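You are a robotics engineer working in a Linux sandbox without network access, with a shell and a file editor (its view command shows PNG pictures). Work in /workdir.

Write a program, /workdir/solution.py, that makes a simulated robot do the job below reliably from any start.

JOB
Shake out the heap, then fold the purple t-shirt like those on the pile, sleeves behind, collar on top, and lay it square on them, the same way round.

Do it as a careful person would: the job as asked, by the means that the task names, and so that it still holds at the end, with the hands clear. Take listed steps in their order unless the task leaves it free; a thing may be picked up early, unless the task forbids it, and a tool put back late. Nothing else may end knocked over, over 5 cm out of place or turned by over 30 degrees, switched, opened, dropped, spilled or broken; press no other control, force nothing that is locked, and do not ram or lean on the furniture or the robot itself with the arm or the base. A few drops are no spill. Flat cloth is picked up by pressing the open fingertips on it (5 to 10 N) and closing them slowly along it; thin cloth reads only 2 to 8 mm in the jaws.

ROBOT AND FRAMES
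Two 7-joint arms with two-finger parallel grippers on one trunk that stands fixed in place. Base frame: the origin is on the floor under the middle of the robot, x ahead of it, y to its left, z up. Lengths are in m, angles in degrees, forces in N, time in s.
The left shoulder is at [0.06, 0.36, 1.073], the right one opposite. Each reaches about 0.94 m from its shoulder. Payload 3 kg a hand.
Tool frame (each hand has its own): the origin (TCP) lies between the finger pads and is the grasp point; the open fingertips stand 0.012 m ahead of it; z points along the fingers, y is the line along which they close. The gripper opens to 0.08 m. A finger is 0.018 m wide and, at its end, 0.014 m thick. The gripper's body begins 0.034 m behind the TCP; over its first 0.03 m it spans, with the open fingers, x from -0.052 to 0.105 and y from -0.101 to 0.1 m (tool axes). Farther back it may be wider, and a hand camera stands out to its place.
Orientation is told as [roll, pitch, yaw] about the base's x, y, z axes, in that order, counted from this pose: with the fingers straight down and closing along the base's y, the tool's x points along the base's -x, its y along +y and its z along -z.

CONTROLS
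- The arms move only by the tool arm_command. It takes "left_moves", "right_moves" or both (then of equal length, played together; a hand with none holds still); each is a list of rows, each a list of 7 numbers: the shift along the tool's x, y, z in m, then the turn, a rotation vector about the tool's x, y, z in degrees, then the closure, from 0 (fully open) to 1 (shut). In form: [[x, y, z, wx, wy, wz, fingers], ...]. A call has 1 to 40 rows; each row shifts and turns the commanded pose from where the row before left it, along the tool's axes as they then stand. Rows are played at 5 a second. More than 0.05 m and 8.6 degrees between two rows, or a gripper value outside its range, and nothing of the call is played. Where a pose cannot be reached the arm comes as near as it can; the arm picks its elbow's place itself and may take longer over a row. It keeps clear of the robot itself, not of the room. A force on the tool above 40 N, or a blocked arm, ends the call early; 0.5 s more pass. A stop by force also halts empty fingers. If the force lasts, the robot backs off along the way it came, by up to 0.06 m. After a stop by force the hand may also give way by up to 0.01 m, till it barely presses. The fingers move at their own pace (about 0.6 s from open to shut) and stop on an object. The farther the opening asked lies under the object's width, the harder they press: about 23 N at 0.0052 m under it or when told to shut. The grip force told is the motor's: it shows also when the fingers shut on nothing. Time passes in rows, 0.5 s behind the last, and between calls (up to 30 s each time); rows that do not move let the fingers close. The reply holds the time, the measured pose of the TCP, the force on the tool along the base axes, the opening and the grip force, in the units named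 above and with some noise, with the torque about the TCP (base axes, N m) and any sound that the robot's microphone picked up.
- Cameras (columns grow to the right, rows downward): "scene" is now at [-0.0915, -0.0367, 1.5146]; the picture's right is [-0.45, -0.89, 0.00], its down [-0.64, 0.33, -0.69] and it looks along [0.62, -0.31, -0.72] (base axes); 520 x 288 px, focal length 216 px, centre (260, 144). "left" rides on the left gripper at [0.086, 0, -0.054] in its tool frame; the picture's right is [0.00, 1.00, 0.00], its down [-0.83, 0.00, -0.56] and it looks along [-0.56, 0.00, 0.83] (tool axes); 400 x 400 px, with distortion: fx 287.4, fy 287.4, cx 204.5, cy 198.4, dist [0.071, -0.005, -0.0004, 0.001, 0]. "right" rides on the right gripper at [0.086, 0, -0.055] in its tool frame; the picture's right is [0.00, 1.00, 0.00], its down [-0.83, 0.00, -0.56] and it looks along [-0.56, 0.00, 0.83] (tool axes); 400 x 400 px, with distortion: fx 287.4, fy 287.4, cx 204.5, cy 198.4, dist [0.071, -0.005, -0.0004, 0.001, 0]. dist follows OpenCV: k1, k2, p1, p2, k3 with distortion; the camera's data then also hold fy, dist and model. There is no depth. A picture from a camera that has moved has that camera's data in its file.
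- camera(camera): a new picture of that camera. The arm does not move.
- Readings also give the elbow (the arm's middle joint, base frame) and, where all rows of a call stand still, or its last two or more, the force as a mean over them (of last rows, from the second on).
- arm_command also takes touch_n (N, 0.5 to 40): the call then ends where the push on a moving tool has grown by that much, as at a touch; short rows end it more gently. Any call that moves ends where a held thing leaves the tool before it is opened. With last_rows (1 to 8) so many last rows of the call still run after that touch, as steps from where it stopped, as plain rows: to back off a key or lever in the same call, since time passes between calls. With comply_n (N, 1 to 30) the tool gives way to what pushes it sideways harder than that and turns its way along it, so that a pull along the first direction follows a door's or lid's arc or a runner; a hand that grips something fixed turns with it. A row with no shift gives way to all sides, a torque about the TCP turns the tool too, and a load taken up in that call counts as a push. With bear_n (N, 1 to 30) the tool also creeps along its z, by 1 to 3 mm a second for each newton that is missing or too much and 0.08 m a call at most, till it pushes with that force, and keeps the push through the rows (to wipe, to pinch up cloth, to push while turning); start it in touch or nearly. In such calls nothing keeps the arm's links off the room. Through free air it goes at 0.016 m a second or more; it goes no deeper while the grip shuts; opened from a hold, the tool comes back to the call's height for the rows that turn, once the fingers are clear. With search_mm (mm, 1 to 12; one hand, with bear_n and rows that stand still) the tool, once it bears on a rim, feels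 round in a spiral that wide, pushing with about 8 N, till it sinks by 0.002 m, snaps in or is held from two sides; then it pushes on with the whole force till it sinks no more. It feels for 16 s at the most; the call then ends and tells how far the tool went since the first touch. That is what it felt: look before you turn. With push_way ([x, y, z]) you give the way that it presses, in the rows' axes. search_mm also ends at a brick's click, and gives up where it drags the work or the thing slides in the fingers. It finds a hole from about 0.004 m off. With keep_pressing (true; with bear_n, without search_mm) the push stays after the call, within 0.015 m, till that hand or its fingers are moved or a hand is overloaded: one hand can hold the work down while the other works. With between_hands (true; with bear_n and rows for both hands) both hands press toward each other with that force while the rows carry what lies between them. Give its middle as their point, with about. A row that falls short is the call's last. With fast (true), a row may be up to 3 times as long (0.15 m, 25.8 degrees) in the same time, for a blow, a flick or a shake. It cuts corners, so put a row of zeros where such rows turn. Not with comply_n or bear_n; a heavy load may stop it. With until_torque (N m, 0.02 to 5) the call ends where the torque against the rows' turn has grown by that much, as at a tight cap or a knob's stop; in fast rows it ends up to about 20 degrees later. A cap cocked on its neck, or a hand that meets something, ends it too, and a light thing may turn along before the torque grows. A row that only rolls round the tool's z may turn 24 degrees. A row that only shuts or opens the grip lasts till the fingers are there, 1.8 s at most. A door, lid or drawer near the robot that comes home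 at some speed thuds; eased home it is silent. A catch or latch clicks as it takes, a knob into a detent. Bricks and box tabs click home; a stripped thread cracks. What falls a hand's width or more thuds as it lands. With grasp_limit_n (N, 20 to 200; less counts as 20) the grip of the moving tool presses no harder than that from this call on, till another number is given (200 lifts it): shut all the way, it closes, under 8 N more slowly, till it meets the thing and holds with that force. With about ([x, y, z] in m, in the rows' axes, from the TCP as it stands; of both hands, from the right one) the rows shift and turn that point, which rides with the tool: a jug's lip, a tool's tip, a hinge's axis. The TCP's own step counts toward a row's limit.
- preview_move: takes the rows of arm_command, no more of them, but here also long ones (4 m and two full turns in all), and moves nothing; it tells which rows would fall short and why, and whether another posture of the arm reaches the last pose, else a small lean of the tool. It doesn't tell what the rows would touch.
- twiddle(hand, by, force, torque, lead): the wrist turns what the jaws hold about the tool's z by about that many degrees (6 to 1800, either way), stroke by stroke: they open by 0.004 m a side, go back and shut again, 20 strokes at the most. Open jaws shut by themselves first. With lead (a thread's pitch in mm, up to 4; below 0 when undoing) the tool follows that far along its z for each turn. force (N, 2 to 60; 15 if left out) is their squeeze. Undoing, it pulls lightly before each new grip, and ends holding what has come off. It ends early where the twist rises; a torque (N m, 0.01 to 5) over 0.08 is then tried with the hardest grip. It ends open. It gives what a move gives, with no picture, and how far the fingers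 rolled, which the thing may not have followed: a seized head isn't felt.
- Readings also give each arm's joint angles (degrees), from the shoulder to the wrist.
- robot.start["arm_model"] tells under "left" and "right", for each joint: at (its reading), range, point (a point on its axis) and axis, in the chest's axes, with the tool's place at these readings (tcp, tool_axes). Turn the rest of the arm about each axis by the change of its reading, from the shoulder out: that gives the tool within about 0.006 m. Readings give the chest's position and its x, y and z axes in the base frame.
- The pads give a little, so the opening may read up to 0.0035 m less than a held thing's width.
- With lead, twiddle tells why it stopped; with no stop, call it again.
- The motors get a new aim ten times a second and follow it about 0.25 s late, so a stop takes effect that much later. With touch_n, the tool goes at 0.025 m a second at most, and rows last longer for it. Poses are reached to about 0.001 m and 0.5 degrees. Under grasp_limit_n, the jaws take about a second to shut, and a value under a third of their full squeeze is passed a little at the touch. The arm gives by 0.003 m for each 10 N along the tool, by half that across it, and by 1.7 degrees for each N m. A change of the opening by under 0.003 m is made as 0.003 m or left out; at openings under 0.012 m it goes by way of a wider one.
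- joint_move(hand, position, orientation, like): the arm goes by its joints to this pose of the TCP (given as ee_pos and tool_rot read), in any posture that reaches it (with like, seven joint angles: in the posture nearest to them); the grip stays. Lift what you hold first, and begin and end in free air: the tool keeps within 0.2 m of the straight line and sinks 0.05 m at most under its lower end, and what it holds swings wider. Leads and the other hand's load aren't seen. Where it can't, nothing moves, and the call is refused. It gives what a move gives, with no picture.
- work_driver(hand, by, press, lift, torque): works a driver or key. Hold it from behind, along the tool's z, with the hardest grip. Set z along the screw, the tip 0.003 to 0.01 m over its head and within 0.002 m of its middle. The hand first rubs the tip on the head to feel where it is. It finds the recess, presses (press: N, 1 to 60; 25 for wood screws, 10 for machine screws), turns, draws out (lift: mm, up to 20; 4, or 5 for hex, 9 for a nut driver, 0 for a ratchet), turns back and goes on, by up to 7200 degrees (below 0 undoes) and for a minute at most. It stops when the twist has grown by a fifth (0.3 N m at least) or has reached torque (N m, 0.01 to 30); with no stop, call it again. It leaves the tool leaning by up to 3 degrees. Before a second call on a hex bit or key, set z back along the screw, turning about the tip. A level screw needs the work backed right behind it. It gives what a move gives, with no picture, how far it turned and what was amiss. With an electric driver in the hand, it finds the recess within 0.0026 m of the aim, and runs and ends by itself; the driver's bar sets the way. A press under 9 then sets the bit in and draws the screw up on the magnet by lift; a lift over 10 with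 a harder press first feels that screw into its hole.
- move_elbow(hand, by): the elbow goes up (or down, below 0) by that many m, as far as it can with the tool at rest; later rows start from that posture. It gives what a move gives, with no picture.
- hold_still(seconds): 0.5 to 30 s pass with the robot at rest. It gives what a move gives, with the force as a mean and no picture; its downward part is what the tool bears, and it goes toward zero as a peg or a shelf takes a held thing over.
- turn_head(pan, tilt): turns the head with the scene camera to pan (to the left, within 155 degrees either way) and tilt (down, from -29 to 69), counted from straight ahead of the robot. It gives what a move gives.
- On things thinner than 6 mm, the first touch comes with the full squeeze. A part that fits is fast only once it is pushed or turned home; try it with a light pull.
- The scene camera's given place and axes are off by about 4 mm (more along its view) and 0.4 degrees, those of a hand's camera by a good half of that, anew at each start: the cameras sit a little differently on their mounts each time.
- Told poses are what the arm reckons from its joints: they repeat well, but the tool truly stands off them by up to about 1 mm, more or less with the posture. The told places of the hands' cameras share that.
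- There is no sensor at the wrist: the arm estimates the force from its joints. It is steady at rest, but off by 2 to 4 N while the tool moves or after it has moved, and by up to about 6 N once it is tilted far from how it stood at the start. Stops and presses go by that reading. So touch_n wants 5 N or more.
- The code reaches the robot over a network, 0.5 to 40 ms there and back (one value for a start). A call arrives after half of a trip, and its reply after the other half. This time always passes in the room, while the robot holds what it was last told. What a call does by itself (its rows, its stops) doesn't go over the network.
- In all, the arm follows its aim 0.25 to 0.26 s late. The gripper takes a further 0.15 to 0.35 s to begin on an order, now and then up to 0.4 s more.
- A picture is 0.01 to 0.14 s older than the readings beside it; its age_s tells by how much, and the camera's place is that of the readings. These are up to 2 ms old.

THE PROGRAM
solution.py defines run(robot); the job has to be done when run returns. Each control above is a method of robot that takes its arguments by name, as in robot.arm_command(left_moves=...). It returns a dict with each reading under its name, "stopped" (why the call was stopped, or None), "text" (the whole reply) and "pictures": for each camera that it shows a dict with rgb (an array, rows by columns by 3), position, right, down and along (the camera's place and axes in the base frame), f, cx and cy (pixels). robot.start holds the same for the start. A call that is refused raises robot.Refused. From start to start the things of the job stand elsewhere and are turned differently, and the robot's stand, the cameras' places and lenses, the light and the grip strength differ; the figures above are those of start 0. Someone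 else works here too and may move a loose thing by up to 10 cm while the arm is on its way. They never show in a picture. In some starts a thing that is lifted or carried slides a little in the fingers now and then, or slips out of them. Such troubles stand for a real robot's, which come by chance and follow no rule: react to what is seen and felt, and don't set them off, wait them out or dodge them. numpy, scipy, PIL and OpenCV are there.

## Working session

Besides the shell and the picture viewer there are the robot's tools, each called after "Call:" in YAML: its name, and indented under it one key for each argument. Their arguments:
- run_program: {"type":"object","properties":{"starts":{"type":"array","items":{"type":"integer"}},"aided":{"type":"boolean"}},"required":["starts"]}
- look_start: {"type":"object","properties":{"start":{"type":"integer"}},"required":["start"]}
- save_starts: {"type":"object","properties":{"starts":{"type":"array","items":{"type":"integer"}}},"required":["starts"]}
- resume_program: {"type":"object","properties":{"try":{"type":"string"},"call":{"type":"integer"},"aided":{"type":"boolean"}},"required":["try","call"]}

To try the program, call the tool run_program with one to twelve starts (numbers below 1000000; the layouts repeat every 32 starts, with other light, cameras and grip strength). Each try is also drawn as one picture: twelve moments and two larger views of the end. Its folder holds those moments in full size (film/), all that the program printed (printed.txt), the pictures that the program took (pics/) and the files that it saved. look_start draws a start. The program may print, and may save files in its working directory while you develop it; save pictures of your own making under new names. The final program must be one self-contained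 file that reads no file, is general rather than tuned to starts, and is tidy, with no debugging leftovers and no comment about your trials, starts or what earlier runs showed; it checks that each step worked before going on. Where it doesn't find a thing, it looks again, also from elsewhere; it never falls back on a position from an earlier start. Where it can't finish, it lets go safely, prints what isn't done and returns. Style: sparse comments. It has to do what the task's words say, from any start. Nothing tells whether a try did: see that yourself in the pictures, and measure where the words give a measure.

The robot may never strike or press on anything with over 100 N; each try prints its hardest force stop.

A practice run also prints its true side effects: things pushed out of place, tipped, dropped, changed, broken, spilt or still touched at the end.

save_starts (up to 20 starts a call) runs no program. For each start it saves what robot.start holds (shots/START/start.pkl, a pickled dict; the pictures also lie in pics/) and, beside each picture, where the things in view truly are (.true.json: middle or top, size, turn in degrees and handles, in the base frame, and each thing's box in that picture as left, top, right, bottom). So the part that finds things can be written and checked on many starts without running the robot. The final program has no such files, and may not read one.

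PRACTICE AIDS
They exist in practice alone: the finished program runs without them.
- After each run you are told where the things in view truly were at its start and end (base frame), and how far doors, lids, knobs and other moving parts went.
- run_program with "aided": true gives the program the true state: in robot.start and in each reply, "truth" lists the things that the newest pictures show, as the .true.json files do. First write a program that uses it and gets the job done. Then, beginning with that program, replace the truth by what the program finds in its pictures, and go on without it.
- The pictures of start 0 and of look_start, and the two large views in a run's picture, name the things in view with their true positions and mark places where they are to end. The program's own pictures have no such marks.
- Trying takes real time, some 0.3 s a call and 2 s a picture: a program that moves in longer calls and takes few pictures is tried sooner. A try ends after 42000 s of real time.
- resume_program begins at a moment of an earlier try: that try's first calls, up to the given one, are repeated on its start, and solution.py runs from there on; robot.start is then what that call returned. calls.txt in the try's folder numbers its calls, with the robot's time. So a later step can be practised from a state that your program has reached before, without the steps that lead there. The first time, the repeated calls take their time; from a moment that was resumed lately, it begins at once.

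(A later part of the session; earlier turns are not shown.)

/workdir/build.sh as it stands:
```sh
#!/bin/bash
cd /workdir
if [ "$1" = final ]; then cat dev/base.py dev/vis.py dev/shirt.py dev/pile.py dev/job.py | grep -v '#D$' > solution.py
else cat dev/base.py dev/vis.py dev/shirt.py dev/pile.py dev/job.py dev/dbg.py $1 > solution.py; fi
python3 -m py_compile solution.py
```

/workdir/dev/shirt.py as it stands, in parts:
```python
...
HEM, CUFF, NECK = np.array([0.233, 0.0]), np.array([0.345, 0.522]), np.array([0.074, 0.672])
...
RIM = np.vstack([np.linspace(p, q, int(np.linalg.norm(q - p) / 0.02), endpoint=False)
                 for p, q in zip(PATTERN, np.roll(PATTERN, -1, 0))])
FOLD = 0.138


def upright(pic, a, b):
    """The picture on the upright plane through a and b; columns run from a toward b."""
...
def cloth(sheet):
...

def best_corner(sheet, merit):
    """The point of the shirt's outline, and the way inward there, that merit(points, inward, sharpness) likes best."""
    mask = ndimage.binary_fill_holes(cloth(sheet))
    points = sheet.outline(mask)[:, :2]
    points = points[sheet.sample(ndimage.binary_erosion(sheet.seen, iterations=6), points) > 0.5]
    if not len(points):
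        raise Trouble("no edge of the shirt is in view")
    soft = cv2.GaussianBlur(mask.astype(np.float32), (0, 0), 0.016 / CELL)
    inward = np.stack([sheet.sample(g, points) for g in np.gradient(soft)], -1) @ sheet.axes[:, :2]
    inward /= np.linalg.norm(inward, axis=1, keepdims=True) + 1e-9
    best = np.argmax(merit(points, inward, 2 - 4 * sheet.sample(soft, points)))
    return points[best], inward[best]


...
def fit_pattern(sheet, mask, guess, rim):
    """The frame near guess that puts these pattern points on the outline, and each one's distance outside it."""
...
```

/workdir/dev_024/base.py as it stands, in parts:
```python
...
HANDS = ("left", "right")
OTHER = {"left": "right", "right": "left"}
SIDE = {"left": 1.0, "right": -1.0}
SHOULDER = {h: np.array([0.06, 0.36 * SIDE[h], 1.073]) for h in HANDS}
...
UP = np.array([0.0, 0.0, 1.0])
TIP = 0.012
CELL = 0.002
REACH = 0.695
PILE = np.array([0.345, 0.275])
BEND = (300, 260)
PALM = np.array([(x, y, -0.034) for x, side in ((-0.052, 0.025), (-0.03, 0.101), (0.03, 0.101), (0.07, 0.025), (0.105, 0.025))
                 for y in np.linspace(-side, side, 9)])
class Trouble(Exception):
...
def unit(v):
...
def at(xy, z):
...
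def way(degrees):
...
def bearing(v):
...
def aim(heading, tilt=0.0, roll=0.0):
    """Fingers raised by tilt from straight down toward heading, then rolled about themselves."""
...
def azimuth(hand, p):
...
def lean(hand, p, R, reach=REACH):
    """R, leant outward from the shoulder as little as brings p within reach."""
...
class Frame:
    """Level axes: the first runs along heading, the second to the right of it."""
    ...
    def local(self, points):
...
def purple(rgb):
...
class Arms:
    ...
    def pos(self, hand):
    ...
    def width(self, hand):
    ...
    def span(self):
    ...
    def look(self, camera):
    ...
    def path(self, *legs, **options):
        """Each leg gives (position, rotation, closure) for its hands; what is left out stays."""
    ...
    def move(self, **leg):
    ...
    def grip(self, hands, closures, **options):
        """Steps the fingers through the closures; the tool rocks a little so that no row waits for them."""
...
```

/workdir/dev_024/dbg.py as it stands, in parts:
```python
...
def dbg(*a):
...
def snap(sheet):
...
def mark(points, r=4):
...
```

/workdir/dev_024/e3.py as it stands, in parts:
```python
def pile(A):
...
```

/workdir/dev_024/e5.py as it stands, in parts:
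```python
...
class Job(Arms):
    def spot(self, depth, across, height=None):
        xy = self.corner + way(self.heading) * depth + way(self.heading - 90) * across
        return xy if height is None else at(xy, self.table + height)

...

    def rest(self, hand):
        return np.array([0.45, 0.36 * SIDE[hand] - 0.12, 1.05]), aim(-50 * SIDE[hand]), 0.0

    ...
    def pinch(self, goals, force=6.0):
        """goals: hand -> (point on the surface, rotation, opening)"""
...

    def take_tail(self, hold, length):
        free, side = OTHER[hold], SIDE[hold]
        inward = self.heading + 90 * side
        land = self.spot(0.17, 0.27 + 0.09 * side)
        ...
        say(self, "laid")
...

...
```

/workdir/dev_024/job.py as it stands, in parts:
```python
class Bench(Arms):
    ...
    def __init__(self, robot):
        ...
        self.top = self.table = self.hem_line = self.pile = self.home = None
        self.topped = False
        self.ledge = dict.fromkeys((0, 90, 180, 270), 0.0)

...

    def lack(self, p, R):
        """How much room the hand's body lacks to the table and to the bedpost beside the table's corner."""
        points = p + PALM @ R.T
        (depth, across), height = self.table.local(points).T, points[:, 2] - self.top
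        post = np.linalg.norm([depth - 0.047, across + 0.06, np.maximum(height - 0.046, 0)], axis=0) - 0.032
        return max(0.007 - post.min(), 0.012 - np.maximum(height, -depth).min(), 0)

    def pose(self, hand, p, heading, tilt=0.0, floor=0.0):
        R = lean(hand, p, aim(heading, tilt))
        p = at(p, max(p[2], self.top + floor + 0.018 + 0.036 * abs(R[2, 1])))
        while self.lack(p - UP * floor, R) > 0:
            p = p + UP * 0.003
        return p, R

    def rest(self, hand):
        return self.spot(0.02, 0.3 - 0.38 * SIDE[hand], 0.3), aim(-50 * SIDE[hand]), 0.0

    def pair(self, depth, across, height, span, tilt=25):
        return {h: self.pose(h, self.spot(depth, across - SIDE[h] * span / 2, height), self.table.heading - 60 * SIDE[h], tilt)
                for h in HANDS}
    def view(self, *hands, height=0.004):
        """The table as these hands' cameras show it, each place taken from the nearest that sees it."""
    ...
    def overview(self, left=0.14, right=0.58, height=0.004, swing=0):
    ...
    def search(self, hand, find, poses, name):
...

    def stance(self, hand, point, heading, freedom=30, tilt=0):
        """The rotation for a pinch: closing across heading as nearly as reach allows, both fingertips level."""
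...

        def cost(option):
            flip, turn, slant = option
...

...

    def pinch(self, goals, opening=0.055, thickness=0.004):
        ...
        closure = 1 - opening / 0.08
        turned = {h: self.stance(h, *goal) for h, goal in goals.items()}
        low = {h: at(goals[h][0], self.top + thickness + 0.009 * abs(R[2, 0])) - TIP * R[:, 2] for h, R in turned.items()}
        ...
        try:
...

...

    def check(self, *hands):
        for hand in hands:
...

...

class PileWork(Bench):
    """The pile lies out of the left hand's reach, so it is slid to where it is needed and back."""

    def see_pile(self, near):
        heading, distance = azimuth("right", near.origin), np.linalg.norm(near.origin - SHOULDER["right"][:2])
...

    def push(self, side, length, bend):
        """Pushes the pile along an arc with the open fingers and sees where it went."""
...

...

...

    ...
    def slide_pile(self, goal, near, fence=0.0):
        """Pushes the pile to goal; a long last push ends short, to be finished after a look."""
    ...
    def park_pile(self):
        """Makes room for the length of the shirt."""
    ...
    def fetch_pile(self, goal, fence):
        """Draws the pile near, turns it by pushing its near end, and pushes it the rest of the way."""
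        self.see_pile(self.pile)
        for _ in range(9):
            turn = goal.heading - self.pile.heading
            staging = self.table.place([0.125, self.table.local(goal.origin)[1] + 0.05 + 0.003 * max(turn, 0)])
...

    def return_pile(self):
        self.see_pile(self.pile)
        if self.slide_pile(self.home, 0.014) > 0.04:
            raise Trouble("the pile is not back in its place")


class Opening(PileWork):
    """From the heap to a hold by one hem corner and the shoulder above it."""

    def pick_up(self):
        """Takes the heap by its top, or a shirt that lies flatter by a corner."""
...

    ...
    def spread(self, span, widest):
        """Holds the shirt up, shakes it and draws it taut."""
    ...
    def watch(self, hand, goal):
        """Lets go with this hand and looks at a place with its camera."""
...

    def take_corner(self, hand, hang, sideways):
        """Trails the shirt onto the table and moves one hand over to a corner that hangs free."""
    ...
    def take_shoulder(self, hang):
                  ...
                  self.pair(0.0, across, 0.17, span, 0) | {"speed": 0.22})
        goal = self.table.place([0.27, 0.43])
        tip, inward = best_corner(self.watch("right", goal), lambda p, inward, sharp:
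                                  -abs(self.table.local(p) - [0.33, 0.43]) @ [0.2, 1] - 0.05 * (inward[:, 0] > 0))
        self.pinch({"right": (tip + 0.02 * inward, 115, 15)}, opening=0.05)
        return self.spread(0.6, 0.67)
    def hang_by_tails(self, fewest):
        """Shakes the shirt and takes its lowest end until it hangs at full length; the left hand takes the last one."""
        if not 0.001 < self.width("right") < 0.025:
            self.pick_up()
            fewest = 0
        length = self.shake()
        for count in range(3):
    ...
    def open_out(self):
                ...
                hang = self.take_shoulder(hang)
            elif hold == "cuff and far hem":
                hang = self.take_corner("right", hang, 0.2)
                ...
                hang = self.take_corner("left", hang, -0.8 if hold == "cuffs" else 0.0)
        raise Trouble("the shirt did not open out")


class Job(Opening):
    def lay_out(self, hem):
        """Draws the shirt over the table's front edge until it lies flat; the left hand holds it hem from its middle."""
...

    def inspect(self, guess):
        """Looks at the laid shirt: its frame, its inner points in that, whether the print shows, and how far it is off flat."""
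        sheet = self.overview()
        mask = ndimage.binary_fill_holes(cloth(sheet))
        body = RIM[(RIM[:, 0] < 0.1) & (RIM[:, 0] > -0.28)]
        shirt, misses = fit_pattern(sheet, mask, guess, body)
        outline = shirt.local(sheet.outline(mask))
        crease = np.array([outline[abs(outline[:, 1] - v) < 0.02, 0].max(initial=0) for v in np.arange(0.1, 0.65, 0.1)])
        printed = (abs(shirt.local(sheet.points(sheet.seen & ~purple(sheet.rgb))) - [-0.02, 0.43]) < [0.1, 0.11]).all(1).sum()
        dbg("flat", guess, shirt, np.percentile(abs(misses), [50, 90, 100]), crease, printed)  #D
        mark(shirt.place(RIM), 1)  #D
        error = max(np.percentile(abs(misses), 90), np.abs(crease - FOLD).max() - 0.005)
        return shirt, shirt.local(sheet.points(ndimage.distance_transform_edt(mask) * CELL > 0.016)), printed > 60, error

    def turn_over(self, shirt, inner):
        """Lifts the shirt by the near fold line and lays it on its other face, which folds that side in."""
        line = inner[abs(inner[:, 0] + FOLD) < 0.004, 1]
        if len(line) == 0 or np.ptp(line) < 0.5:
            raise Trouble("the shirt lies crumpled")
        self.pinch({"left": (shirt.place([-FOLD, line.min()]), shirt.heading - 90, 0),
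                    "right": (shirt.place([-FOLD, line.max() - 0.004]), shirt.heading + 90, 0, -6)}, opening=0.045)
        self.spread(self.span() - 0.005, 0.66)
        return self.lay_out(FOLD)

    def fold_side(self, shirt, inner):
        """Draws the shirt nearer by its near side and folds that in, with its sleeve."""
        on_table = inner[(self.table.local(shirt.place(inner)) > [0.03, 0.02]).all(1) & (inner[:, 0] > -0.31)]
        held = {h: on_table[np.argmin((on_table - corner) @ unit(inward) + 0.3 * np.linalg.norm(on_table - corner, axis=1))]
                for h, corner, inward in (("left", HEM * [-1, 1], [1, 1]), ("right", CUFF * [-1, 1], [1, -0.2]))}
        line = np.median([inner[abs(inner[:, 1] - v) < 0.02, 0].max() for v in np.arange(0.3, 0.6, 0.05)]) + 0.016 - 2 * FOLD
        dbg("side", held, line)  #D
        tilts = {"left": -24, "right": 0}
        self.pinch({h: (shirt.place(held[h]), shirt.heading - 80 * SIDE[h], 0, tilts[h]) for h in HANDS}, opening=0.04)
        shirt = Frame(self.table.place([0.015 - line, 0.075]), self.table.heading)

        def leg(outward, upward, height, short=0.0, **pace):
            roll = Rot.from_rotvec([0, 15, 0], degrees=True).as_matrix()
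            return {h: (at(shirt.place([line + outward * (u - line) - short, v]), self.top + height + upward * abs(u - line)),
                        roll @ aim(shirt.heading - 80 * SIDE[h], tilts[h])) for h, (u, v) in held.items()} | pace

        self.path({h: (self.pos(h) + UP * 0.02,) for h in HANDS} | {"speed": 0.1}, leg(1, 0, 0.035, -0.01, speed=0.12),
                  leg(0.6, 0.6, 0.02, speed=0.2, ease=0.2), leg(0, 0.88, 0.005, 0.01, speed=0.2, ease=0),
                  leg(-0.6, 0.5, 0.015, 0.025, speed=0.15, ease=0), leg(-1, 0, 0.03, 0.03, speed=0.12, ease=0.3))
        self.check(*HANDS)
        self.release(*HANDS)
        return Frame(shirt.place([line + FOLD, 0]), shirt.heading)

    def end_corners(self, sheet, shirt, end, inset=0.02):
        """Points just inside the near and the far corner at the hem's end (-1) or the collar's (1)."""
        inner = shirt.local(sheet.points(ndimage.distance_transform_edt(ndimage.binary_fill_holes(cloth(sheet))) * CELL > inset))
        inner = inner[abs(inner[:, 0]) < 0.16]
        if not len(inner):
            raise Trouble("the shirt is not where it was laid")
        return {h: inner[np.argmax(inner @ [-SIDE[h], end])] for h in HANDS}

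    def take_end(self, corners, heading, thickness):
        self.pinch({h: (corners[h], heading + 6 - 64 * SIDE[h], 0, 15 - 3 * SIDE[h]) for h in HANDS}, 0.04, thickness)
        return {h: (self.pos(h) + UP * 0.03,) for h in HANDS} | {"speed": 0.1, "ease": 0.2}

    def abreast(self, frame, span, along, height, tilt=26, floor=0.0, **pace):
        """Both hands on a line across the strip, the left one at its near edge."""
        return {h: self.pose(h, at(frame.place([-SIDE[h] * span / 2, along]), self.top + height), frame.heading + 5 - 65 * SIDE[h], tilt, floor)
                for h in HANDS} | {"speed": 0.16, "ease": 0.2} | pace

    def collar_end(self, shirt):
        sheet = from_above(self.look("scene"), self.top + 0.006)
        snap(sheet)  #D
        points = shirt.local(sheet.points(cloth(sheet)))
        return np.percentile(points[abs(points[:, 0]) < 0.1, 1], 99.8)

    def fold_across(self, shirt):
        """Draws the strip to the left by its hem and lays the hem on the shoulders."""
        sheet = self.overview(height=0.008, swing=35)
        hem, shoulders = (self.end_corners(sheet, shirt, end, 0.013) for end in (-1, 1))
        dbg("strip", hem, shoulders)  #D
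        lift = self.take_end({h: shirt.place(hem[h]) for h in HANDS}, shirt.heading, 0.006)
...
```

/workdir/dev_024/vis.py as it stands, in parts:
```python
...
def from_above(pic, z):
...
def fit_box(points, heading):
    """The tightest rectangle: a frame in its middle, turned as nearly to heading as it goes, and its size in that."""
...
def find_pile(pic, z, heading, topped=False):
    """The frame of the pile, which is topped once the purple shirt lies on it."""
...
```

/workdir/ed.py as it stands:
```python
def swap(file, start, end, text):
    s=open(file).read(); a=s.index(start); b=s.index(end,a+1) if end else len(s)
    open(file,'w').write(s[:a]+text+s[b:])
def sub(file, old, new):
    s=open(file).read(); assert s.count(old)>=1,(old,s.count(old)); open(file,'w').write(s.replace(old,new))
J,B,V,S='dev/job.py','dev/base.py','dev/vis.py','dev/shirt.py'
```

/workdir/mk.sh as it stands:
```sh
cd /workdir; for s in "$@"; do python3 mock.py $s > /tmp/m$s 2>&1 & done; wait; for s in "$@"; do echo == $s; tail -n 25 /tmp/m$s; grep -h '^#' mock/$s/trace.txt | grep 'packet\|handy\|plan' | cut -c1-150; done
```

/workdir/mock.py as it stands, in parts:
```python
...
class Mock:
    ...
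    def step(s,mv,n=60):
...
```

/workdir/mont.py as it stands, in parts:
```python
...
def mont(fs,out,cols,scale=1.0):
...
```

View /workdir/pics/m.png

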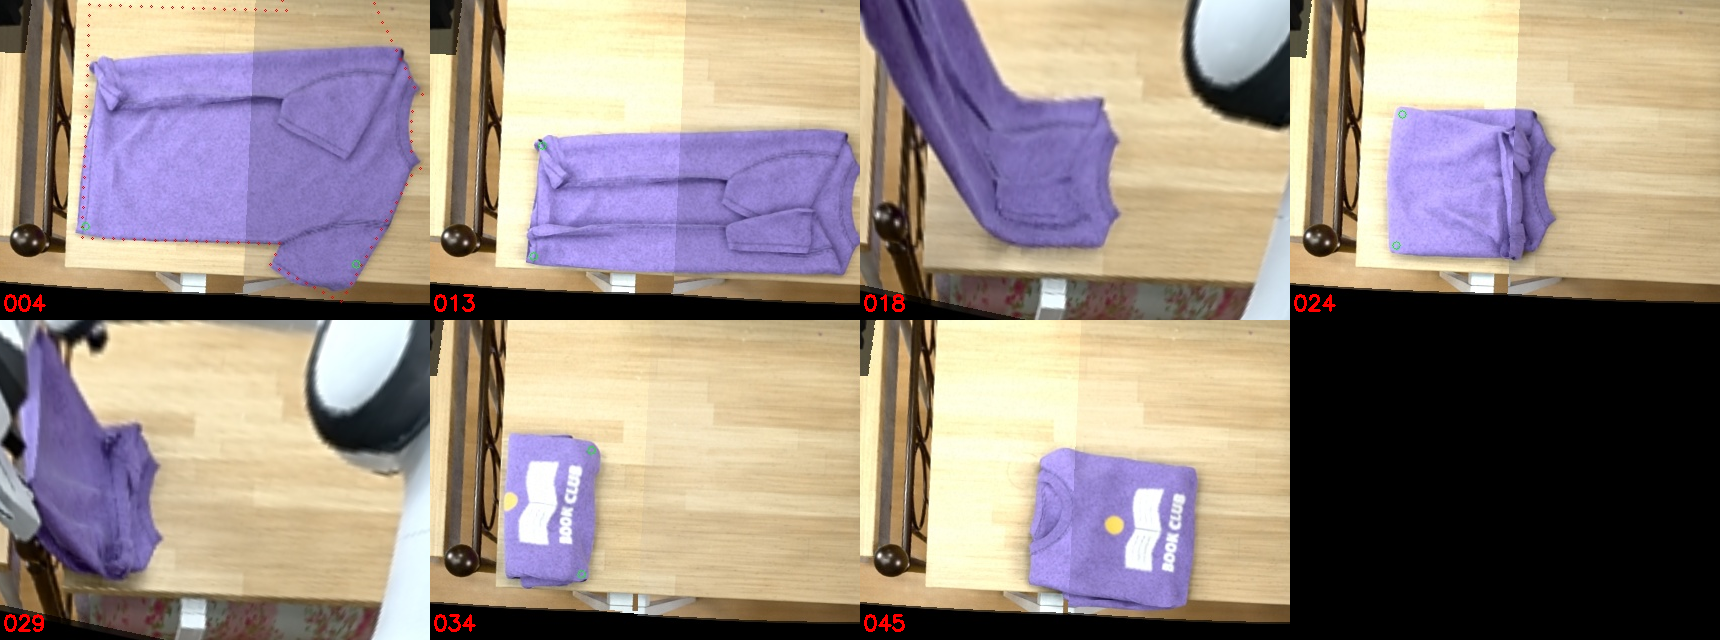

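```bash
cd /workdir && cat dev/x5.py && cat > /tmp/e.py <<'EOF'
from ed import *
sub(S,'FOLD = 0.138\n','''FOLD = 0.138
STRIP, PACKET = np.array([0.283, 0.665]), np.array([0.286, 0.372])
COLLAR = 0.193
''')
sub(S,'def best_corner','''def inside(sheet, inset):
    """The shirt's points that lie at least inset within its outline."""
    points = sheet.points(ndimage.distance_transform_edt(ndimage.binary_fill_holes(cloth(sheet))) * CELL > inset)
    if len(points) * CELL ** 2 < 0.01:
        raise Trouble("the shirt lies crumpled")
    return points


def shows_print(sheet):
    mask = cloth(sheet)
    return (ndimage.binary_fill_holes(mask) & ~mask & sheet.seen).sum() * CELL ** 2 > 0.001


def best_corner''')
swap(J,'        self.topped = False','    def spot','''        self.fetched = self.topped = self.stacked = False
        self.ledge = dict.fromkeys((0, 90, 180, 270), 0.0)

''')
swap(J,'    def lack(','    def rest(','''    def lack(self, p, R):
        """How much room the hand's body lacks to the table, the pile and the bedpost beside the table's corner."""
        points = p + PALM @ R.T
        (depth, across), height = self.table.local(points).T, points[:, 2] - self.top
        post = np.linalg.norm([depth - 0.047, across + 0.06, np.maximum(height - 0.046, 0)], axis=0) - 0.032
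        height -= self.over_pile(points, 0.02) * (0.034 + 0.015 * self.topped)
        return max(0.007 - post.min(), 0.012 - np.maximum(height, -depth).min(), 0)

    def over_pile(self, points, margin):
        return (abs(self.pile.local(points)) < PILE / 2 + margin).all(-1)

    def pose(self, hand, p, heading, tilt=0.0):
        R = lean(hand, p, aim(heading, tilt))
        p = at(p, max(p[2], self.top + 0.018 + 0.036 * abs(R[2, 1])))
        while self.lack(p, R) > 0:
            p = p + UP * 0.003
        return p, R

''')
swap(J,'    def stance(','        def cost(option)','''    def stance(self, hand, p, heading, freedom=30, tilt=0):
        """The rotation for a pinch at p: closing across heading as nearly as reach allows, both fingertips level."""
''')
sub(J,'turned = {h: self.stance(h, *goal) for h, goal in goals.items()}',
      'turned = {h: self.stance(h, at(point, self.top + TIP + max(thickness - 0.01, 0)), *rest) for h, (point, *rest) in goals.items()}')
swap(J,'    def check(','class PileWork','''    def holds(self, hand):
        return 0.001 <= self.width(hand) < 0.03 and self.closure[hand] == 1

    def check(self, *hands):
        for hand in hands:
            if not self.holds(hand):
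                raise Trouble(f"the {hand} hand holds nothing")

    def release(self, *hands, rise=0.08):
        self.path({h: (self.pos(h) + UP * 0.002, None, 0.5) for h in hands},
                  {h: (self.pos(h) + UP * 0.01,) for h in hands} | {"rows": 3, "ease": 0},
                  {h: (self.pos(h) + UP * (rise if self.pos(h)[2] < self.top + 0.3 else 0.01),) for h in hands} | {"speed": 0.2})

    def hoist(self, hand, depth, across):
        """The legs that lift the shirt clear of the table with one hand."""
        top = self.spot(depth, across, 0.85)
        return [{h: (at(self.pos(h), max(self.pos(h)[2], self.top + 0.13)),) for h in HANDS} | {"ease": 0.2},
                {hand: self.pose(hand, top, azimuth(hand, top), 40), OTHER[hand]: self.rest(OTHER[hand])}]

    def set_down(self, hand):
        low = self.spot(0.22, 0.3, 0.13)
        self.path(*self.hoist(hand, 0.17, 0.24), {hand: self.pose(hand, low, azimuth(hand, low), 10), "speed": 0.25})
        self.release(hand)


''')
swap(J,'    def see_pile(','    def push(','''    def above(self, place):
        """Poses from which the right hand's camera looks down on a place, the nearest first."""
        heading, distance = azimuth("right", place), np.linalg.norm(place - SHOULDER["right"][:2])
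        for height in (0.38, 0.5, 0.62):
            back = max(0.15 * height, distance - 0.85 + 0.45 * height)
            yield at(place - back * way(heading), self.top + height), aim(heading, bearing([height, back + 0.07]) - 34)

    def see_pile(self, near):
        level = self.top + 0.036 + 0.012 * self.topped
        dbg("expect", near)  #D
        self.pile = self.search("right", lambda pic: find_pile(pic, level, near.heading, self.topped), self.above(near.origin), "pile")[0]

''')
sub(J,'''        self.see_pile(self.pile)
        for _ in range(9):
            turn = goal''','''        left = self.pile
        self.see_pile(left)
        if np.linalg.norm(self.pile.origin - left.origin) > 0.035:
            self.home = Frame(self.home.origin + self.pile.origin - left.origin, self.home.heading)
        self.fetched = True
        for _ in range(9):
            turn = goal''')
swap(J,'    def return_pile(','class Opening','''    def return_pile(self):
        self.see_pile(self.pile)
        if self.slide_pile(self.home, 0.014) > 0.035:
            raise Trouble("the pile is not back in its place")
        self.fetched = False


''')
swap(J,'    def pick_up(','    def take_tail(','''    def pick_up(self, hand):
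        """Takes the heap by its top, or a shirt that lies flatter by a corner."""
        sheet = self.overview()
        mask = ndimage.binary_fill_holes(cloth(sheet))
        middle = sheet.place(np.unravel_index(np.argmax(ndimage.distance_transform_edt(mask)), mask.shape))[:2]
        aside = {OTHER[hand]: self.rest(OTHER[hand])}
        if mask.sum() * CELL ** 2 < 0.08 and not self.over_pile(middle, 0.07):
            self.path(aside | {hand: self.pose(hand, at(middle, self.top + 0.16), 0) + (0.0,)},
                      {hand: self.pose(hand, at(middle, self.top + 0.042), 0), "speed": 0.2})
            self.grip([hand], [0.4, 1, 1, 1, 1, 1])
            if self.holds(hand):
                return
            sheet = self.overview()

        def merit(p, inward, sharp):
            depth, across = self.table.local(p).T
            handy = (np.linalg.norm(p - SHOULDER[hand][:2], axis=1) < 0.78) & (depth > 0.02) & (across > 0.1)
            return np.linalg.norm(p - middle, axis=1) + 0.04 * sharp + 2 * handy - self.over_pile(p, 0.06)

        tip, inward = best_corner(sheet, merit)
        raised = self.over_pile(tip, 0.06)
        self.path(aside)
        self.pinch({hand: (tip + (0.07 if raised else 0.03) * inward, bearing(inward))}, 0.07, 0.06 if raised else 0.008)

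    def shake(self):
        """Lifts the shirt in the right hand, shakes it and tells how far it hangs down."""
        legs = self.hoist("right", 0.15, 0.27)
        top = legs[-1]["right"][0]
        self.path(*legs, *[dict(right=(top - UP * dip,), speed=0.6, ease=0) for dip in (0.11, 0, 0.11, 0)], dict(rows=2))
        self.check("right")
        sheet = upright(self.look("scene"), top + [0, 0.1, 0], top - [0, 0.1, 0])
        length = min(top[2] - sheet.points(cloth(sheet))[:, 2].min(), 0.83)
        dbg("length", length)  #D
        return length

''')
swap(J,'        goal = self.table.place([0.27, 0.43])','        self.pinch({"right": (tip + 0.02 * inward, 115','''        sheet = self.watch("right", self.table.place([0.28, 0.42]))
        cuff, _ = best_corner(sheet, lambda p, inward, sharp: self.table.local(p) @ [1, 0.15] + 0.02 * sharp)
        tip, inward = best_corner(sheet, lambda p, inward, sharp:
                                  0.1 * self.table.local(p)[:, 1] - abs(np.linalg.norm(p - cuff, axis=1) - 0.22))
''')
swap(J,'        if not 0.001 < self.width("right")','        length = self.shake()','''        if not self.holds("right"):
            self.park_pile()
            self.pick_up("right")
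            fewest = 0
''')
swap(J,'            elif hold == "cuff and far hem"','        raise Trouble("the shirt did not open out")','''            else:
                hang = self.take_corner(hang, *NEXT_CORNER[hold])
''')
sub(J,'def take_corner(self, hand, hang, sideways)','def take_corner(self, hang, hand, sideways)')
sub(S,'COLLAR = 0.193\n','''COLLAR = 0.193
# For each hold: the hand that moves on to a hanging corner, and how far to the right that corner is sought.
NEXT_CORNER = {"cuffs": ("left", -0.8), "cuff and far hem": ("right", 0.2), "side and hem": ("left", 0.0), "hem and side": ("right", 0.0)}
''')
swap(J,'    def inspect(','        def leg(outward','''    def inspect(self, guess):
        """Looks at the laid shirt: its frame, its inner points in that, whether the print shows, and how far it is off flat."""
        sheet = self.overview()
        shirt, misses = fit_pattern(sheet, ndimage.binary_fill_holes(cloth(sheet)), guess, RIM[(RIM[:, 0] < 0.1) & (RIM[:, 0] > -0.28)])
        inner = shirt.local(inside(sheet, INSET))
        printed = (abs(shirt.local(sheet.points(sheet.seen & ~purple(sheet.rgb))) - [-0.02, 0.43]) < [0.1, 0.11]).all(1).sum()
        dbg("flat", guess, shirt, np.percentile(abs(misses), [50, 90, 100]), far_edge(inner), printed)  #D
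        mark(shirt.place(RIM), 1)  #D
        crease = abs(far_edge(inner) - FOLD - 0.004 - 0.02 * STATIONS).max()
        return shirt, inner, printed > 60, max(np.percentile(abs(misses), 90), crease + 0.005)

    def turn_over(self, shirt, inner):
        """Lifts the shirt by the near fold line and lays it on its other face, which folds that side in."""
        line = inner[abs(inner @ [1, -0.016] + FOLD) < 0.002]
        if len(line) == 0 or np.ptp(line[:, 1]) < 0.5:
            raise Trouble("the shirt lies crumpled")
        self.pinch({"left": (shirt.place(line[np.argmin(line[:, 1])]), shirt.heading - 90, 0),
                    "right": (shirt.place(line[np.argmax(line[:, 1])] - [0, 0.004]), shirt.heading + 90, 0, -6)}, opening=0.045)
        self.spread(self.span() - 0.005, 0.66)
        return self.lay_out(FOLD)

    def fold_side(self, shirt, inner):
        """Draws the shirt nearer by its near side and folds that in with its sleeve, parallel to the far crease."""
        slope, offset = np.polyfit(STATIONS, far_edge(inner), 1)
        crease = Frame(shirt.place([offset - 2 * FOLD, 0]), shirt.heading + bearing([1, slope]))
        inner = inner[(self.table.local(shirt.place(inner)) > [0.03, 0.02]).all(1) & (inner[:, 0] > -0.31)]
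        corners = {h: shirt.place(inner[np.argmin((inner - corner) @ unit(inward) + 0.3 * np.linalg.norm(inner - corner, axis=1))])
                   for h, corner, inward in (("left", HEM * [-1, 1], [1, 1]), ("right", CUFF * [-1, 1], [1, -0.2]))}
        held = {h: crease.local(corners[h]) for h in HANDS}
        dbg("side", held, crease)  #D
        tilts = {"left": -24, "right": 0}
        self.pinch({h: (corners[h], crease.heading - 80 * SIDE[h], 0, tilts[h]) for h in HANDS}, opening=0.04)
        crease = Frame(self.table.place([0.015, self.hem_line + 0.04]), self.table.heading)

''')
sub(S,'COLLAR = 0.193\n','''COLLAR = 0.193
INSET = 0.016
STATIONS = np.arange(0.1, 0.61, 0.05)
''')
sub(S,'def shows_print','''def far_edge(inner):
    return np.array([inner[abs(inner[:, 1] - v) < 0.02, 0].max(initial=0) + INSET for v in STATIONS])


def shows_print''')
swap(J,'        def leg(outward',None,'''        def leg(outward, upward, height, short=0.0, **pace):
            roll = Rot.from_rotvec([0, 15, 0], degrees=True).as_matrix()
            return {h: (at(crease.place([outward * u - short, v]), self.top + height + upward * abs(u)),
                        roll @ aim(crease.heading - 80 * SIDE[h], tilts[h])) for h, (u, v) in held.items()} | pace

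        self.path({h: (self.pos(h) + UP * 0.02,) for h in HANDS} | {"speed": 0.1}, leg(1, 0, 0.035, -0.01, speed=0.12),
                  leg(0.6, 0.6, 0.02, speed=0.2, ease=0.2), leg(0, 0.88, 0.005, 0.01, speed=0.2, ease=0),
                  leg(-0.6, 0.5, 0.015, 0.025, speed=0.15, ease=0), leg(-1, 0, 0.03, 0.03, speed=0.12, ease=0.3))
        self.check(*HANDS)
        self.release(*HANDS)

    def make_strip(self):
        """Ends with the shirt face down, both sides and sleeves folded onto its back."""
        self.open_out()
        shirt, inner, printed, error = self.inspect(self.lay_out(HEM[0] - 0.015))
        for _ in range(4):
            shirt, inner, printed, error = self.inspect(self.turn_over(shirt, inner))
            if not printed and error < 0.025:
                return self.fold_side(shirt, inner)
            if error > 0.08:
                break
        raise Trouble("the shirt would not lie flat")


class Job(Flattening):
    """From the strip to a packet that is rolled over onto the pile."""

    def measure(self, sheet, expected, tolerance):
        box, size = fit_box(sheet.outline(cloth(sheet)), self.table.heading)
        dbg("box", box, size)  #D
        if (abs(size - expected) > tolerance).any():
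            raise Trouble("a fold came out the wrong size")
        return box

    def take_end(self, sheet, box, end, thickness):
        """Pinches the near and the far corner of the left end (-1) or the right one (1); gives their frame and places in it."""
        inner = box.local(inside(sheet, 0.0135))
        corners = np.array([inner[np.argmax(inner @ [-SIDE[h], end])] for h in HANDS])
        self.pinch({h: (box.place(corner), box.heading + 6 - 64 * SIDE[h], 0, 15 - 3 * SIDE[h])
                    for h, corner in zip(HANDS, corners)}, 0.04, thickness)
        dbg("corners", corners)  #D
        middle = [0, corners[:, 1].mean()]
        return Frame(box.place(middle), box.heading), corners - middle

    def lift(self):
        return {h: (self.pos(h) + UP * 0.03,) for h in HANDS} | {"speed": 0.1, "ease": 0.2}

    def abreast(self, frame, held, along, height, tilt=26, **pace):
        """Both hands across the strip, the left one at its near edge."""
        return {h: self.pose(h, at(frame.place(place + [0, along]), self.top + height), frame.heading + 5 - 65 * SIDE[h], tilt)
                for h, place in zip(HANDS, held)} | {"speed": 0.16, "ease": 0.2} | pace

    def glance(self, frame):
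        """As the head's camera sees it: how far along frame the collar lies, and the two edges 0.27 m along it."""
        sheet = from_above(self.look("scene"), self.top + 0.006)
        snap(sheet)  #D
        across, along = frame.local(sheet.points(cloth(sheet))).T
        band = across[abs(along - 0.27) < 0.05]
        return along[abs(across) < 0.11].max(initial=0), np.percentile(band, [2, 98]) if len(band) else np.zeros(2)

    def fold_across(self):
        """Draws the strip to the left by its hem and lays the hem on the shoulders."""
        sheet = self.overview(0.14, self.hem_line + 0.55, 0.008, 35)
        strip = self.measure(sheet, STRIP, 0.04)
        before = self.glance(Frame(strip.place([0, -0.32]), strip.heading))[1]
        hem, held = self.take_end(sheet, strip, -1, 0.006)
        # The fingers have only the side flaps, so the hem is taut with the hands a little farther apart.
        apart = np.array([[-0.017, 0], [0.017, 0]])
        self.path(self.lift(), self.abreast(hem, held + apart, -0.015, 0.14), self.abreast(hem, held + apart, -0.1, 0.31, 32, ease=0.5))
        self.check(*HANDS)
        collar, edges = self.glance(hem)
        dbg("drawn", collar, before, edges)  #D
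        collar, drift = np.clip(collar, 0.36, 0.46), np.mean(edges - before) * (np.ptp(edges - before) < 0.03)
        self.path(*[self.abreast(hem, held * [1, mirror] + wide * apart + [drift, 0], collar - back, height, 24)
                    for back, height, mirror, wide in ((0.43, 0.24, 0, 1), (0.3, 0.15, -0.5, 1), (0.19, 0.08, -1, 1), (0.095, 0.04, -1, 0.6))])
        self.check(*HANDS)
        self.release(*HANDS)

    def double_back(self):
        """Begins to roll the packet over: draws it left by its fold and lays that on the collar's end."""
        sheet = self.overview(0.12, 0.5, 0.012, 35)
        fold, held = self.take_end(sheet, self.measure(sheet, PACKET, 0.035), -1, 0.011)
        along = max(fold.local([self.table.place([0.16, -0.06]), [0.73, 0.19]])[:, 1])
        self.path(self.lift(), self.abreast(fold, held, -0.04, 0.12), self.abreast(fold, held, along, 0.235, 30, ease=0.5))
        self.check(*HANDS)
        collar = self.glance(fold)[0]
        dbg("drawn", collar - along)  #D
        collar = np.clip(collar, along + 0.19, along + 0.29)
        self.path(self.abreast(fold, held * [1, 0], collar - 0.14, 0.17), self.abreast(fold, held * [1, -1], collar - 0.022, 0.045, 22))
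        self.check(*HANDS)
        self.release(*HANDS)
        return fold.heading

    def see_doubled(self, heading):
        """The doubled packet, and the frame in the middle of its right edge."""
        sheet = self.overview(0.1, 0.48, 0.015, 35)
        box = Frame(self.measure(sheet, [PACKET[0], 0.195], [0.04, 0.05]).origin, heading)
        return sheet, Frame(box.place([0, box.local(sheet.outline(cloth(sheet)))[:, 1].max()]), heading)

    def stack(self, heading):
        """Brings the pile's collar up to the packet's and rolls the packet onto it."""
        collar = self.see_doubled(heading)[1]
        for skew in range(11):
            berth = Frame(collar.place([0, 0.01]), heading - skew)
            if np.linalg.norm(berth.place([-0.125, 0.365]) - SHOULDER["left"][:2]) < 0.875:
                break
        goal = Frame(berth.place([0, COLLAR]), berth.heading + 90)
        dbg("berth", collar, skew, goal)  #D
        self.move(left=self.rest("left"))
        self.fetch_pile(goal, self.table.local(collar.origin)[1] - 0.012)
        fold, held = self.take_end(*self.see_doubled(heading), 1, 0.018)
        berth = Frame(self.pile.place([COLLAR, 0]), self.pile.heading - 90)
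        self.topped = True

        def leg(share, along, height, tilt, **pace):
            frame = Frame(collar.origin + share * (berth.origin - collar.origin), heading + share * (berth.heading - heading))
            return self.abreast(frame, (held - share * held.mean(0)) * [1, 1 - share], along, height, tilt, **pace)

        self.path(self.lift(), leg(0, 0.04, 0.11, 20), leg(0.6, 0.2, 0.15, 26), leg(1, 0.31, 0.12, 22), leg(1, 0.365, 0.075, 18, ease=0.6))
        self.check(*HANDS)
        self.release(*HANDS)
        self.stacked = True

    def judge(self):
        """Checks the shirt's edges against those of the pile."""
        self.path({h: (self.pos(h) + [0, 0.09 * SIDE[h], 0.06],) for h in HANDS}, {"left": self.rest("left")},
                  {"right": (*next(self.above(self.pile.origin)), 0.0)})
        sheet = self.view("right", height=0.046)
        outline = Frame(self.pile.place([COLLAR - PACKET[1] / 2, 0]), self.pile.heading - 90).local(sheet.outline(cloth(sheet)))
        beyond = np.array([-outline.min(0), outline.max(0)]) - PACKET / 2
        filled = len(inside(sheet, 0)) * CELL ** 2 / np.ptp(outline, axis=0).prod()
        dbg("judge", beyond, filled, shows_print(sheet))  #D
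        if beyond.max() > 0.018 or beyond.min() < -0.024 or abs(beyond.sum(0)).max() > 0.025 or filled < 0.83 or not shows_print(sheet):
            raise Trouble("the shirt does not lie neatly on the pile")

    def clear_table(self):
        """Leaves the shirt on the table or in the right hand alone, and a fetched pile back in its place."""
        self.stacked = False
        for hand in HANDS:
            if self.closure[hand] and not self.holds(hand):
                self.release(hand)
        if self.fetched:
            self.release("right")
            if not self.holds("left"):
                self.pick_up("left")
            self.path(*self.hoist("left", 0.15, -0.04))
            self.topped = False
            self.return_pile()
        if self.holds("left"):
            self.release("left") if self.holds("right") else self.set_down("left")

    def fold(self):
        self.clear_table()
        self.make_strip()
        self.fold_across()
        self.stack(self.double_back())
        self.judge()

    def tidy(self):
        """Puts the pile back and ends with the hands empty and clear."""
        if not self.stacked:
            self.clear_table()
        if self.holds("right"):
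            self.set_down("right")
        self.move(left=self.rest("left"))
        self.return_pile()
        self.move(right=self.rest("right"))

    def persist(self, step, tries, until=np.inf):
        """Begins a step anew after a trouble, and tells whether it was done."""
        for _ in range(tries):
            try:
                step()
                return True
            except (Trouble, self.robot.Refused) as trouble:
                print(f"{step.__name__}: {trouble}")
                dbg("TROUBLE", trouble)  #D
            if self.state["time"] > until:
                break
        return False


def run(robot):
    job = Job(robot)
    if not job.persist(job.survey, 2):
        print("Not done: the table or the pile was not found, so the shirt is not folded.")
        return
    if not job.persist(job.fold, 15, PATIENCE):
        print("Not done: the shirt does not lie neatly folded on the pile.")
    if not job.persist(job.tidy, 3):
        print("Not done: the pile is not back in its place.")
        with contextlib.suppress(Trouble, robot.Refused):
            job.release(*HANDS)
''')
sub(J,'class Job(Opening):\n','class Flattening(Opening):\n    """From the hold by hem and shoulder to a strip as wide as the pile."""\n\n')
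sub(B,'REACH = 0.695\n','REACH = 0.695\nPATIENCE = 1200\n')
EOF
PYTHONPATH=. python3 /tmp/e.py
cat > dev/x4.py <<'EOF'


def setup(robot):
    job = Job(robot)
    job.top, job.table = 0.7487, Frame([0.4569, 0.1022], -2.5)
    job.home = Frame([0.6746, -0.6748], 9.7)
    job.pile = Frame([0.6941, -0.829], 3.4)
    job.hem_line = max(0.035, job.table.local([0.7, 0.12])[1])
    measure = job.measure
    job.measure = lambda sheet, expected, tol: measure(sheet, expected, 0.2)
    return job


def run(robot):
    job = setup(robot)
    def back():
        shirt, inner, printed, error = job.inspect(Frame([0.749, 0.0771], -0.1))
        job.fold_side(shirt, inner)
        job.fold_across()
        job.stack(job.double_back())
        job.judge()
    job.persist(back, 1)
    if job.stacked: job.persist(job.tidy, 1)
EOF
./build.sh dev/x4.py; time FLAT=0.749,0.06,-1,0.4569,0.1022,-2.5,0.7487 bash mk.sh 0; grep '^#' mock/0/trace.txt | grep -v 'plan\|pile\|expect' | cut -c1-200
```

```text
def run(robot):
    job = Job(robot)
    job.survey()
    job.park_pile()
    job.pick_up()
    job.path(dict(right=(job.pos("right") + UP * 0.4,)), dict(right=job.pose("right", job.spot(0.42, 0.085 + job.hem_line, 0.42), 20)),
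             dict(right=job.pose("right", job.spot(0.42, 0.085 + job.hem_line, 0.14), 20), speed=0.2))
    job.release("right")
    dbg("parked", job.table.local(job.pile.origin), job.hem_line)
    fence = 0.18 + job.hem_line - 0.035
    goal = Frame(job.table.place([0.14, fence + 0.2]), job.table.heading + 85)
    try:
        job.fetch_pile(goal, fence - 0.01)
    except Trouble as e:
        print(e)
    dbg("goal", goal, job.pile)
    print("fetched", job.state["time"], pile_miss(job.pile.origin, job.pile.heading, goal))
    job.return_pile()
    print("back", job.state["time"], pile_miss(job.pile.origin, job.pile.heading, job.home))
== 0
back: the shirt does not lie neatly on the pile
tidy: the pile is not in view
end 166.19999999999897 Frame([0.5549,-0.4368],34.2) ((0.709, -0.791), -4) [-0.0345,-0.2502] [0.2852,0.0195]
# plan 0.0872 [[0,0.0809,35.2],[90,0.0289,0.0714]]
# plan 0.0299 [[90,0.028,7.94]]
# plan 0.0091 []
# plan 0.5604 [[180,0.1693,-251.9],[270,0.3201,-118.1]]
# plan 0.3947 [[270,0.0609,-234.9],[270,0.2797,-77.46]]
# flat Frame([0.749,0.0771],-0.1) Frame([0.742,0.0603],-1.3) [0.0021,0.0098,0.0234] [0.1443,0.1458,0.1448,0.1439,0.143,0.1445,0.1435,0.1426,0.1441,0.1453,0.1482] 0
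# side {left:[-0.0834,0.0171],right:[-0.1364,0.5424]} Frame([0.6097,0.0634],-1.2)
# box Frame([0.6007,-0.288],-1.7) [0.3035,0.6453]
# corners [[-0.1356,-0.3001],[0.1303,-0.308]]
# drawn 0.3726 [-0.1457,0.1467] [-0.1437,0.149]
# box Frame([0.587,-0.178],0.0) [0.33,0.352]
# corners [[-0.111,-0.162],[0.145,-0.152]]
# drawn 0.1792
# box Frame([0.611,0.041],0.0) [0.31,0.162]
# berth Frame([0.611,-0.04],0.0) 2 Frame([0.6043,-0.2429],88.0)
# box Frame([0.611,0.041],0.0) [0.31,0.162]
# corners [[-0.137,-0.028],[0.123,-0.022]]
# judge [[0.0379,-0.115],[0.0074,0.0165]] 0.8328 False
real	0m30.633s
user	0m33.586s
sys	0m0.359s
```

Call:
resume_program:
  try: "012_start2"
  call: 108
  aided: true

```text
start 2: the program ran to its end; ended at 379 s after 92 calls; force stops 0; side effects: none; picture: runs/025_start2/film.png
truly, at the start (base frame, m): purple t-shirt middle [0.673, -0.313, 0.793], its own corners (two of the hem, then the upper outer ends) [[0.789, -0.321, 0.751], [0.729, -0.298, 0.751], [0.678, -0.182, 0.76], [0.727, -0.258, 0.751]], the middle of its top edge [0.602, -0.284, 0.773], 13% lying open; folded yellow t-shirt middle [0.682, -0.672, 0.779], turned -81.0 degrees; folded teal t-shirt middle [0.686, -0.673, 0.759], turned -84.0 degrees
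truly, at the end (base frame, m): purple t-shirt middle [0.665, -0.675, 0.799], its own corners (two of the hem, then the upper outer ends) [[0.707, -0.509, 0.751], [0.789, -0.765, 0.797], [0.746, -0.612, 0.812], [0.756, -0.582, 0.79]], the middle of its top edge [0.868, -0.644, 0.79], 33% lying open; folded yellow t-shirt middle [0.691, -0.686, 0.779], turned -83.0 degrees; folded teal t-shirt middle [0.699, -0.676, 0.759], turned -85.0 degrees; paperback book middle [0.649, 0.407, 0.742], turned -87.0 degrees; paperback book middle [0.651, 0.404, 0.731], turned -91.0 degrees
back: the shirt does not lie neatly on the pile
```

```bash
cd /workdir && grep '^#' runs/025*/trace.txt | grep -v 'expect' | cut -c1-200; cat > vs.py <<'EOF'
from tools import *
ims=[]
for f in sorted(glob.glob('runs/%s*/v*.jpg'%sys.argv[1]))[int(sys.argv[2]) if len(sys.argv)>2 else 0:]:
    im=cv2.imread(f)[100:420,110:560].copy(); cv2.putText(im,f[-7:-4],(3,310),0,0.7,(0,0,255),2); ims.append(im)
mont(ims,'pics/m.png',3,1.1)
EOF
python3 vs.py 025
```

```text
# flat Frame([0.749,0.0771],-0.1) Frame([0.7473,0.058],-1.8) [0.005,0.0121,0.0178] [0.1326,0.1382,0.1398,0.1434,0.147,0.1527,0.1563,0.1599,0.1635,0.1671,0.1684] 0
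# side {left:[-0.0592,0.0003],right:[-0.1578,0.5386]} Frame([0.5971,0.0628],2.4)
# box Frame([0.5889,-0.3008],-2.6) [0.2967,0.6811]
# corners [[-0.1258,-0.3214],[0.1277,-0.295]]
# drawn 0.391 [-0.134,0.1535] [-0.1008,0.1801]
# box Frame([0.6309,-0.2418],-6.5) [0.3148,0.3476]
# corners [[-0.1372,-0.1532],[0.1343,-0.156]]
# drawn 0.2385
# box Frame([0.645,0.0076],-1.5) [0.3367,0.2222]
# berth Frame([0.6311,-0.1136],-6.5) 10 Frame([0.5751,-0.3086],73.5)
# pile Frame([0.695,-0.8298],3.9) [0.3421,0.2738]
# pile Frame([0.554,-0.5679],3.4) [0.3411,0.2728]
# pile Frame([0.7613,-0.4086],73.1) [0.3448,0.2728]
# pile Frame([0.564,-0.3597],72.9) [0.3444,0.2707]
# plan 0.0524 [[0,0.0522,32.27]]
# pile Frame([0.5731,-0.3109],76.4) [0.3456,0.2717]
# plan 0.0106 [[270,0.006,-282.2]]
# pile Frame([0.5722,-0.3113],76.6) [0.3455,0.2712]
# plan 0.0118 [[270,0.0061,-300]]
# pile Frame([0.5793,-0.3146],75.3) [0.3443,0.2714]
# plan 0.0067 []
# box Frame([0.6452,0.0087],-1.4) [0.3371,0.2239]
# corners [[-0.1176,-0.0144],[0.1429,-0.0421]]
# judge [[0.033,0.0033],[0.0169,0.0231]] 0.8527 True
# TROUBLE the shirt does not lie neatly on the pile
# pile Frame([0.569,-0.3132],78.4) [0.3871,0.3324]
# plan 0.4843 [[180,0.1086,-260],[270,0.3121,-129.5]]
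# pile Frame([0.5357,-0.4373],59.9) [0.3896,0.3355]
# plan 0.3557 [[270,0.0724,-300],[270,0.2101,-135.5]]
# pile Frame([0.5819,-0.4734],42.7) [0.3822,0.3347]
# plan 0.2757 [[270,0.2124,-160.7],[270,0.0128,91.8]]
# pile Frame([0.6764,-0.6563],11.6) [0.382,0.3266]
# plan 0.0218 [[270,0.0177,-115.2]]
# pile Frame([0.6844,-0.6772],12.1) [0.3796,0.3289]
# plan 0.0112 []
```

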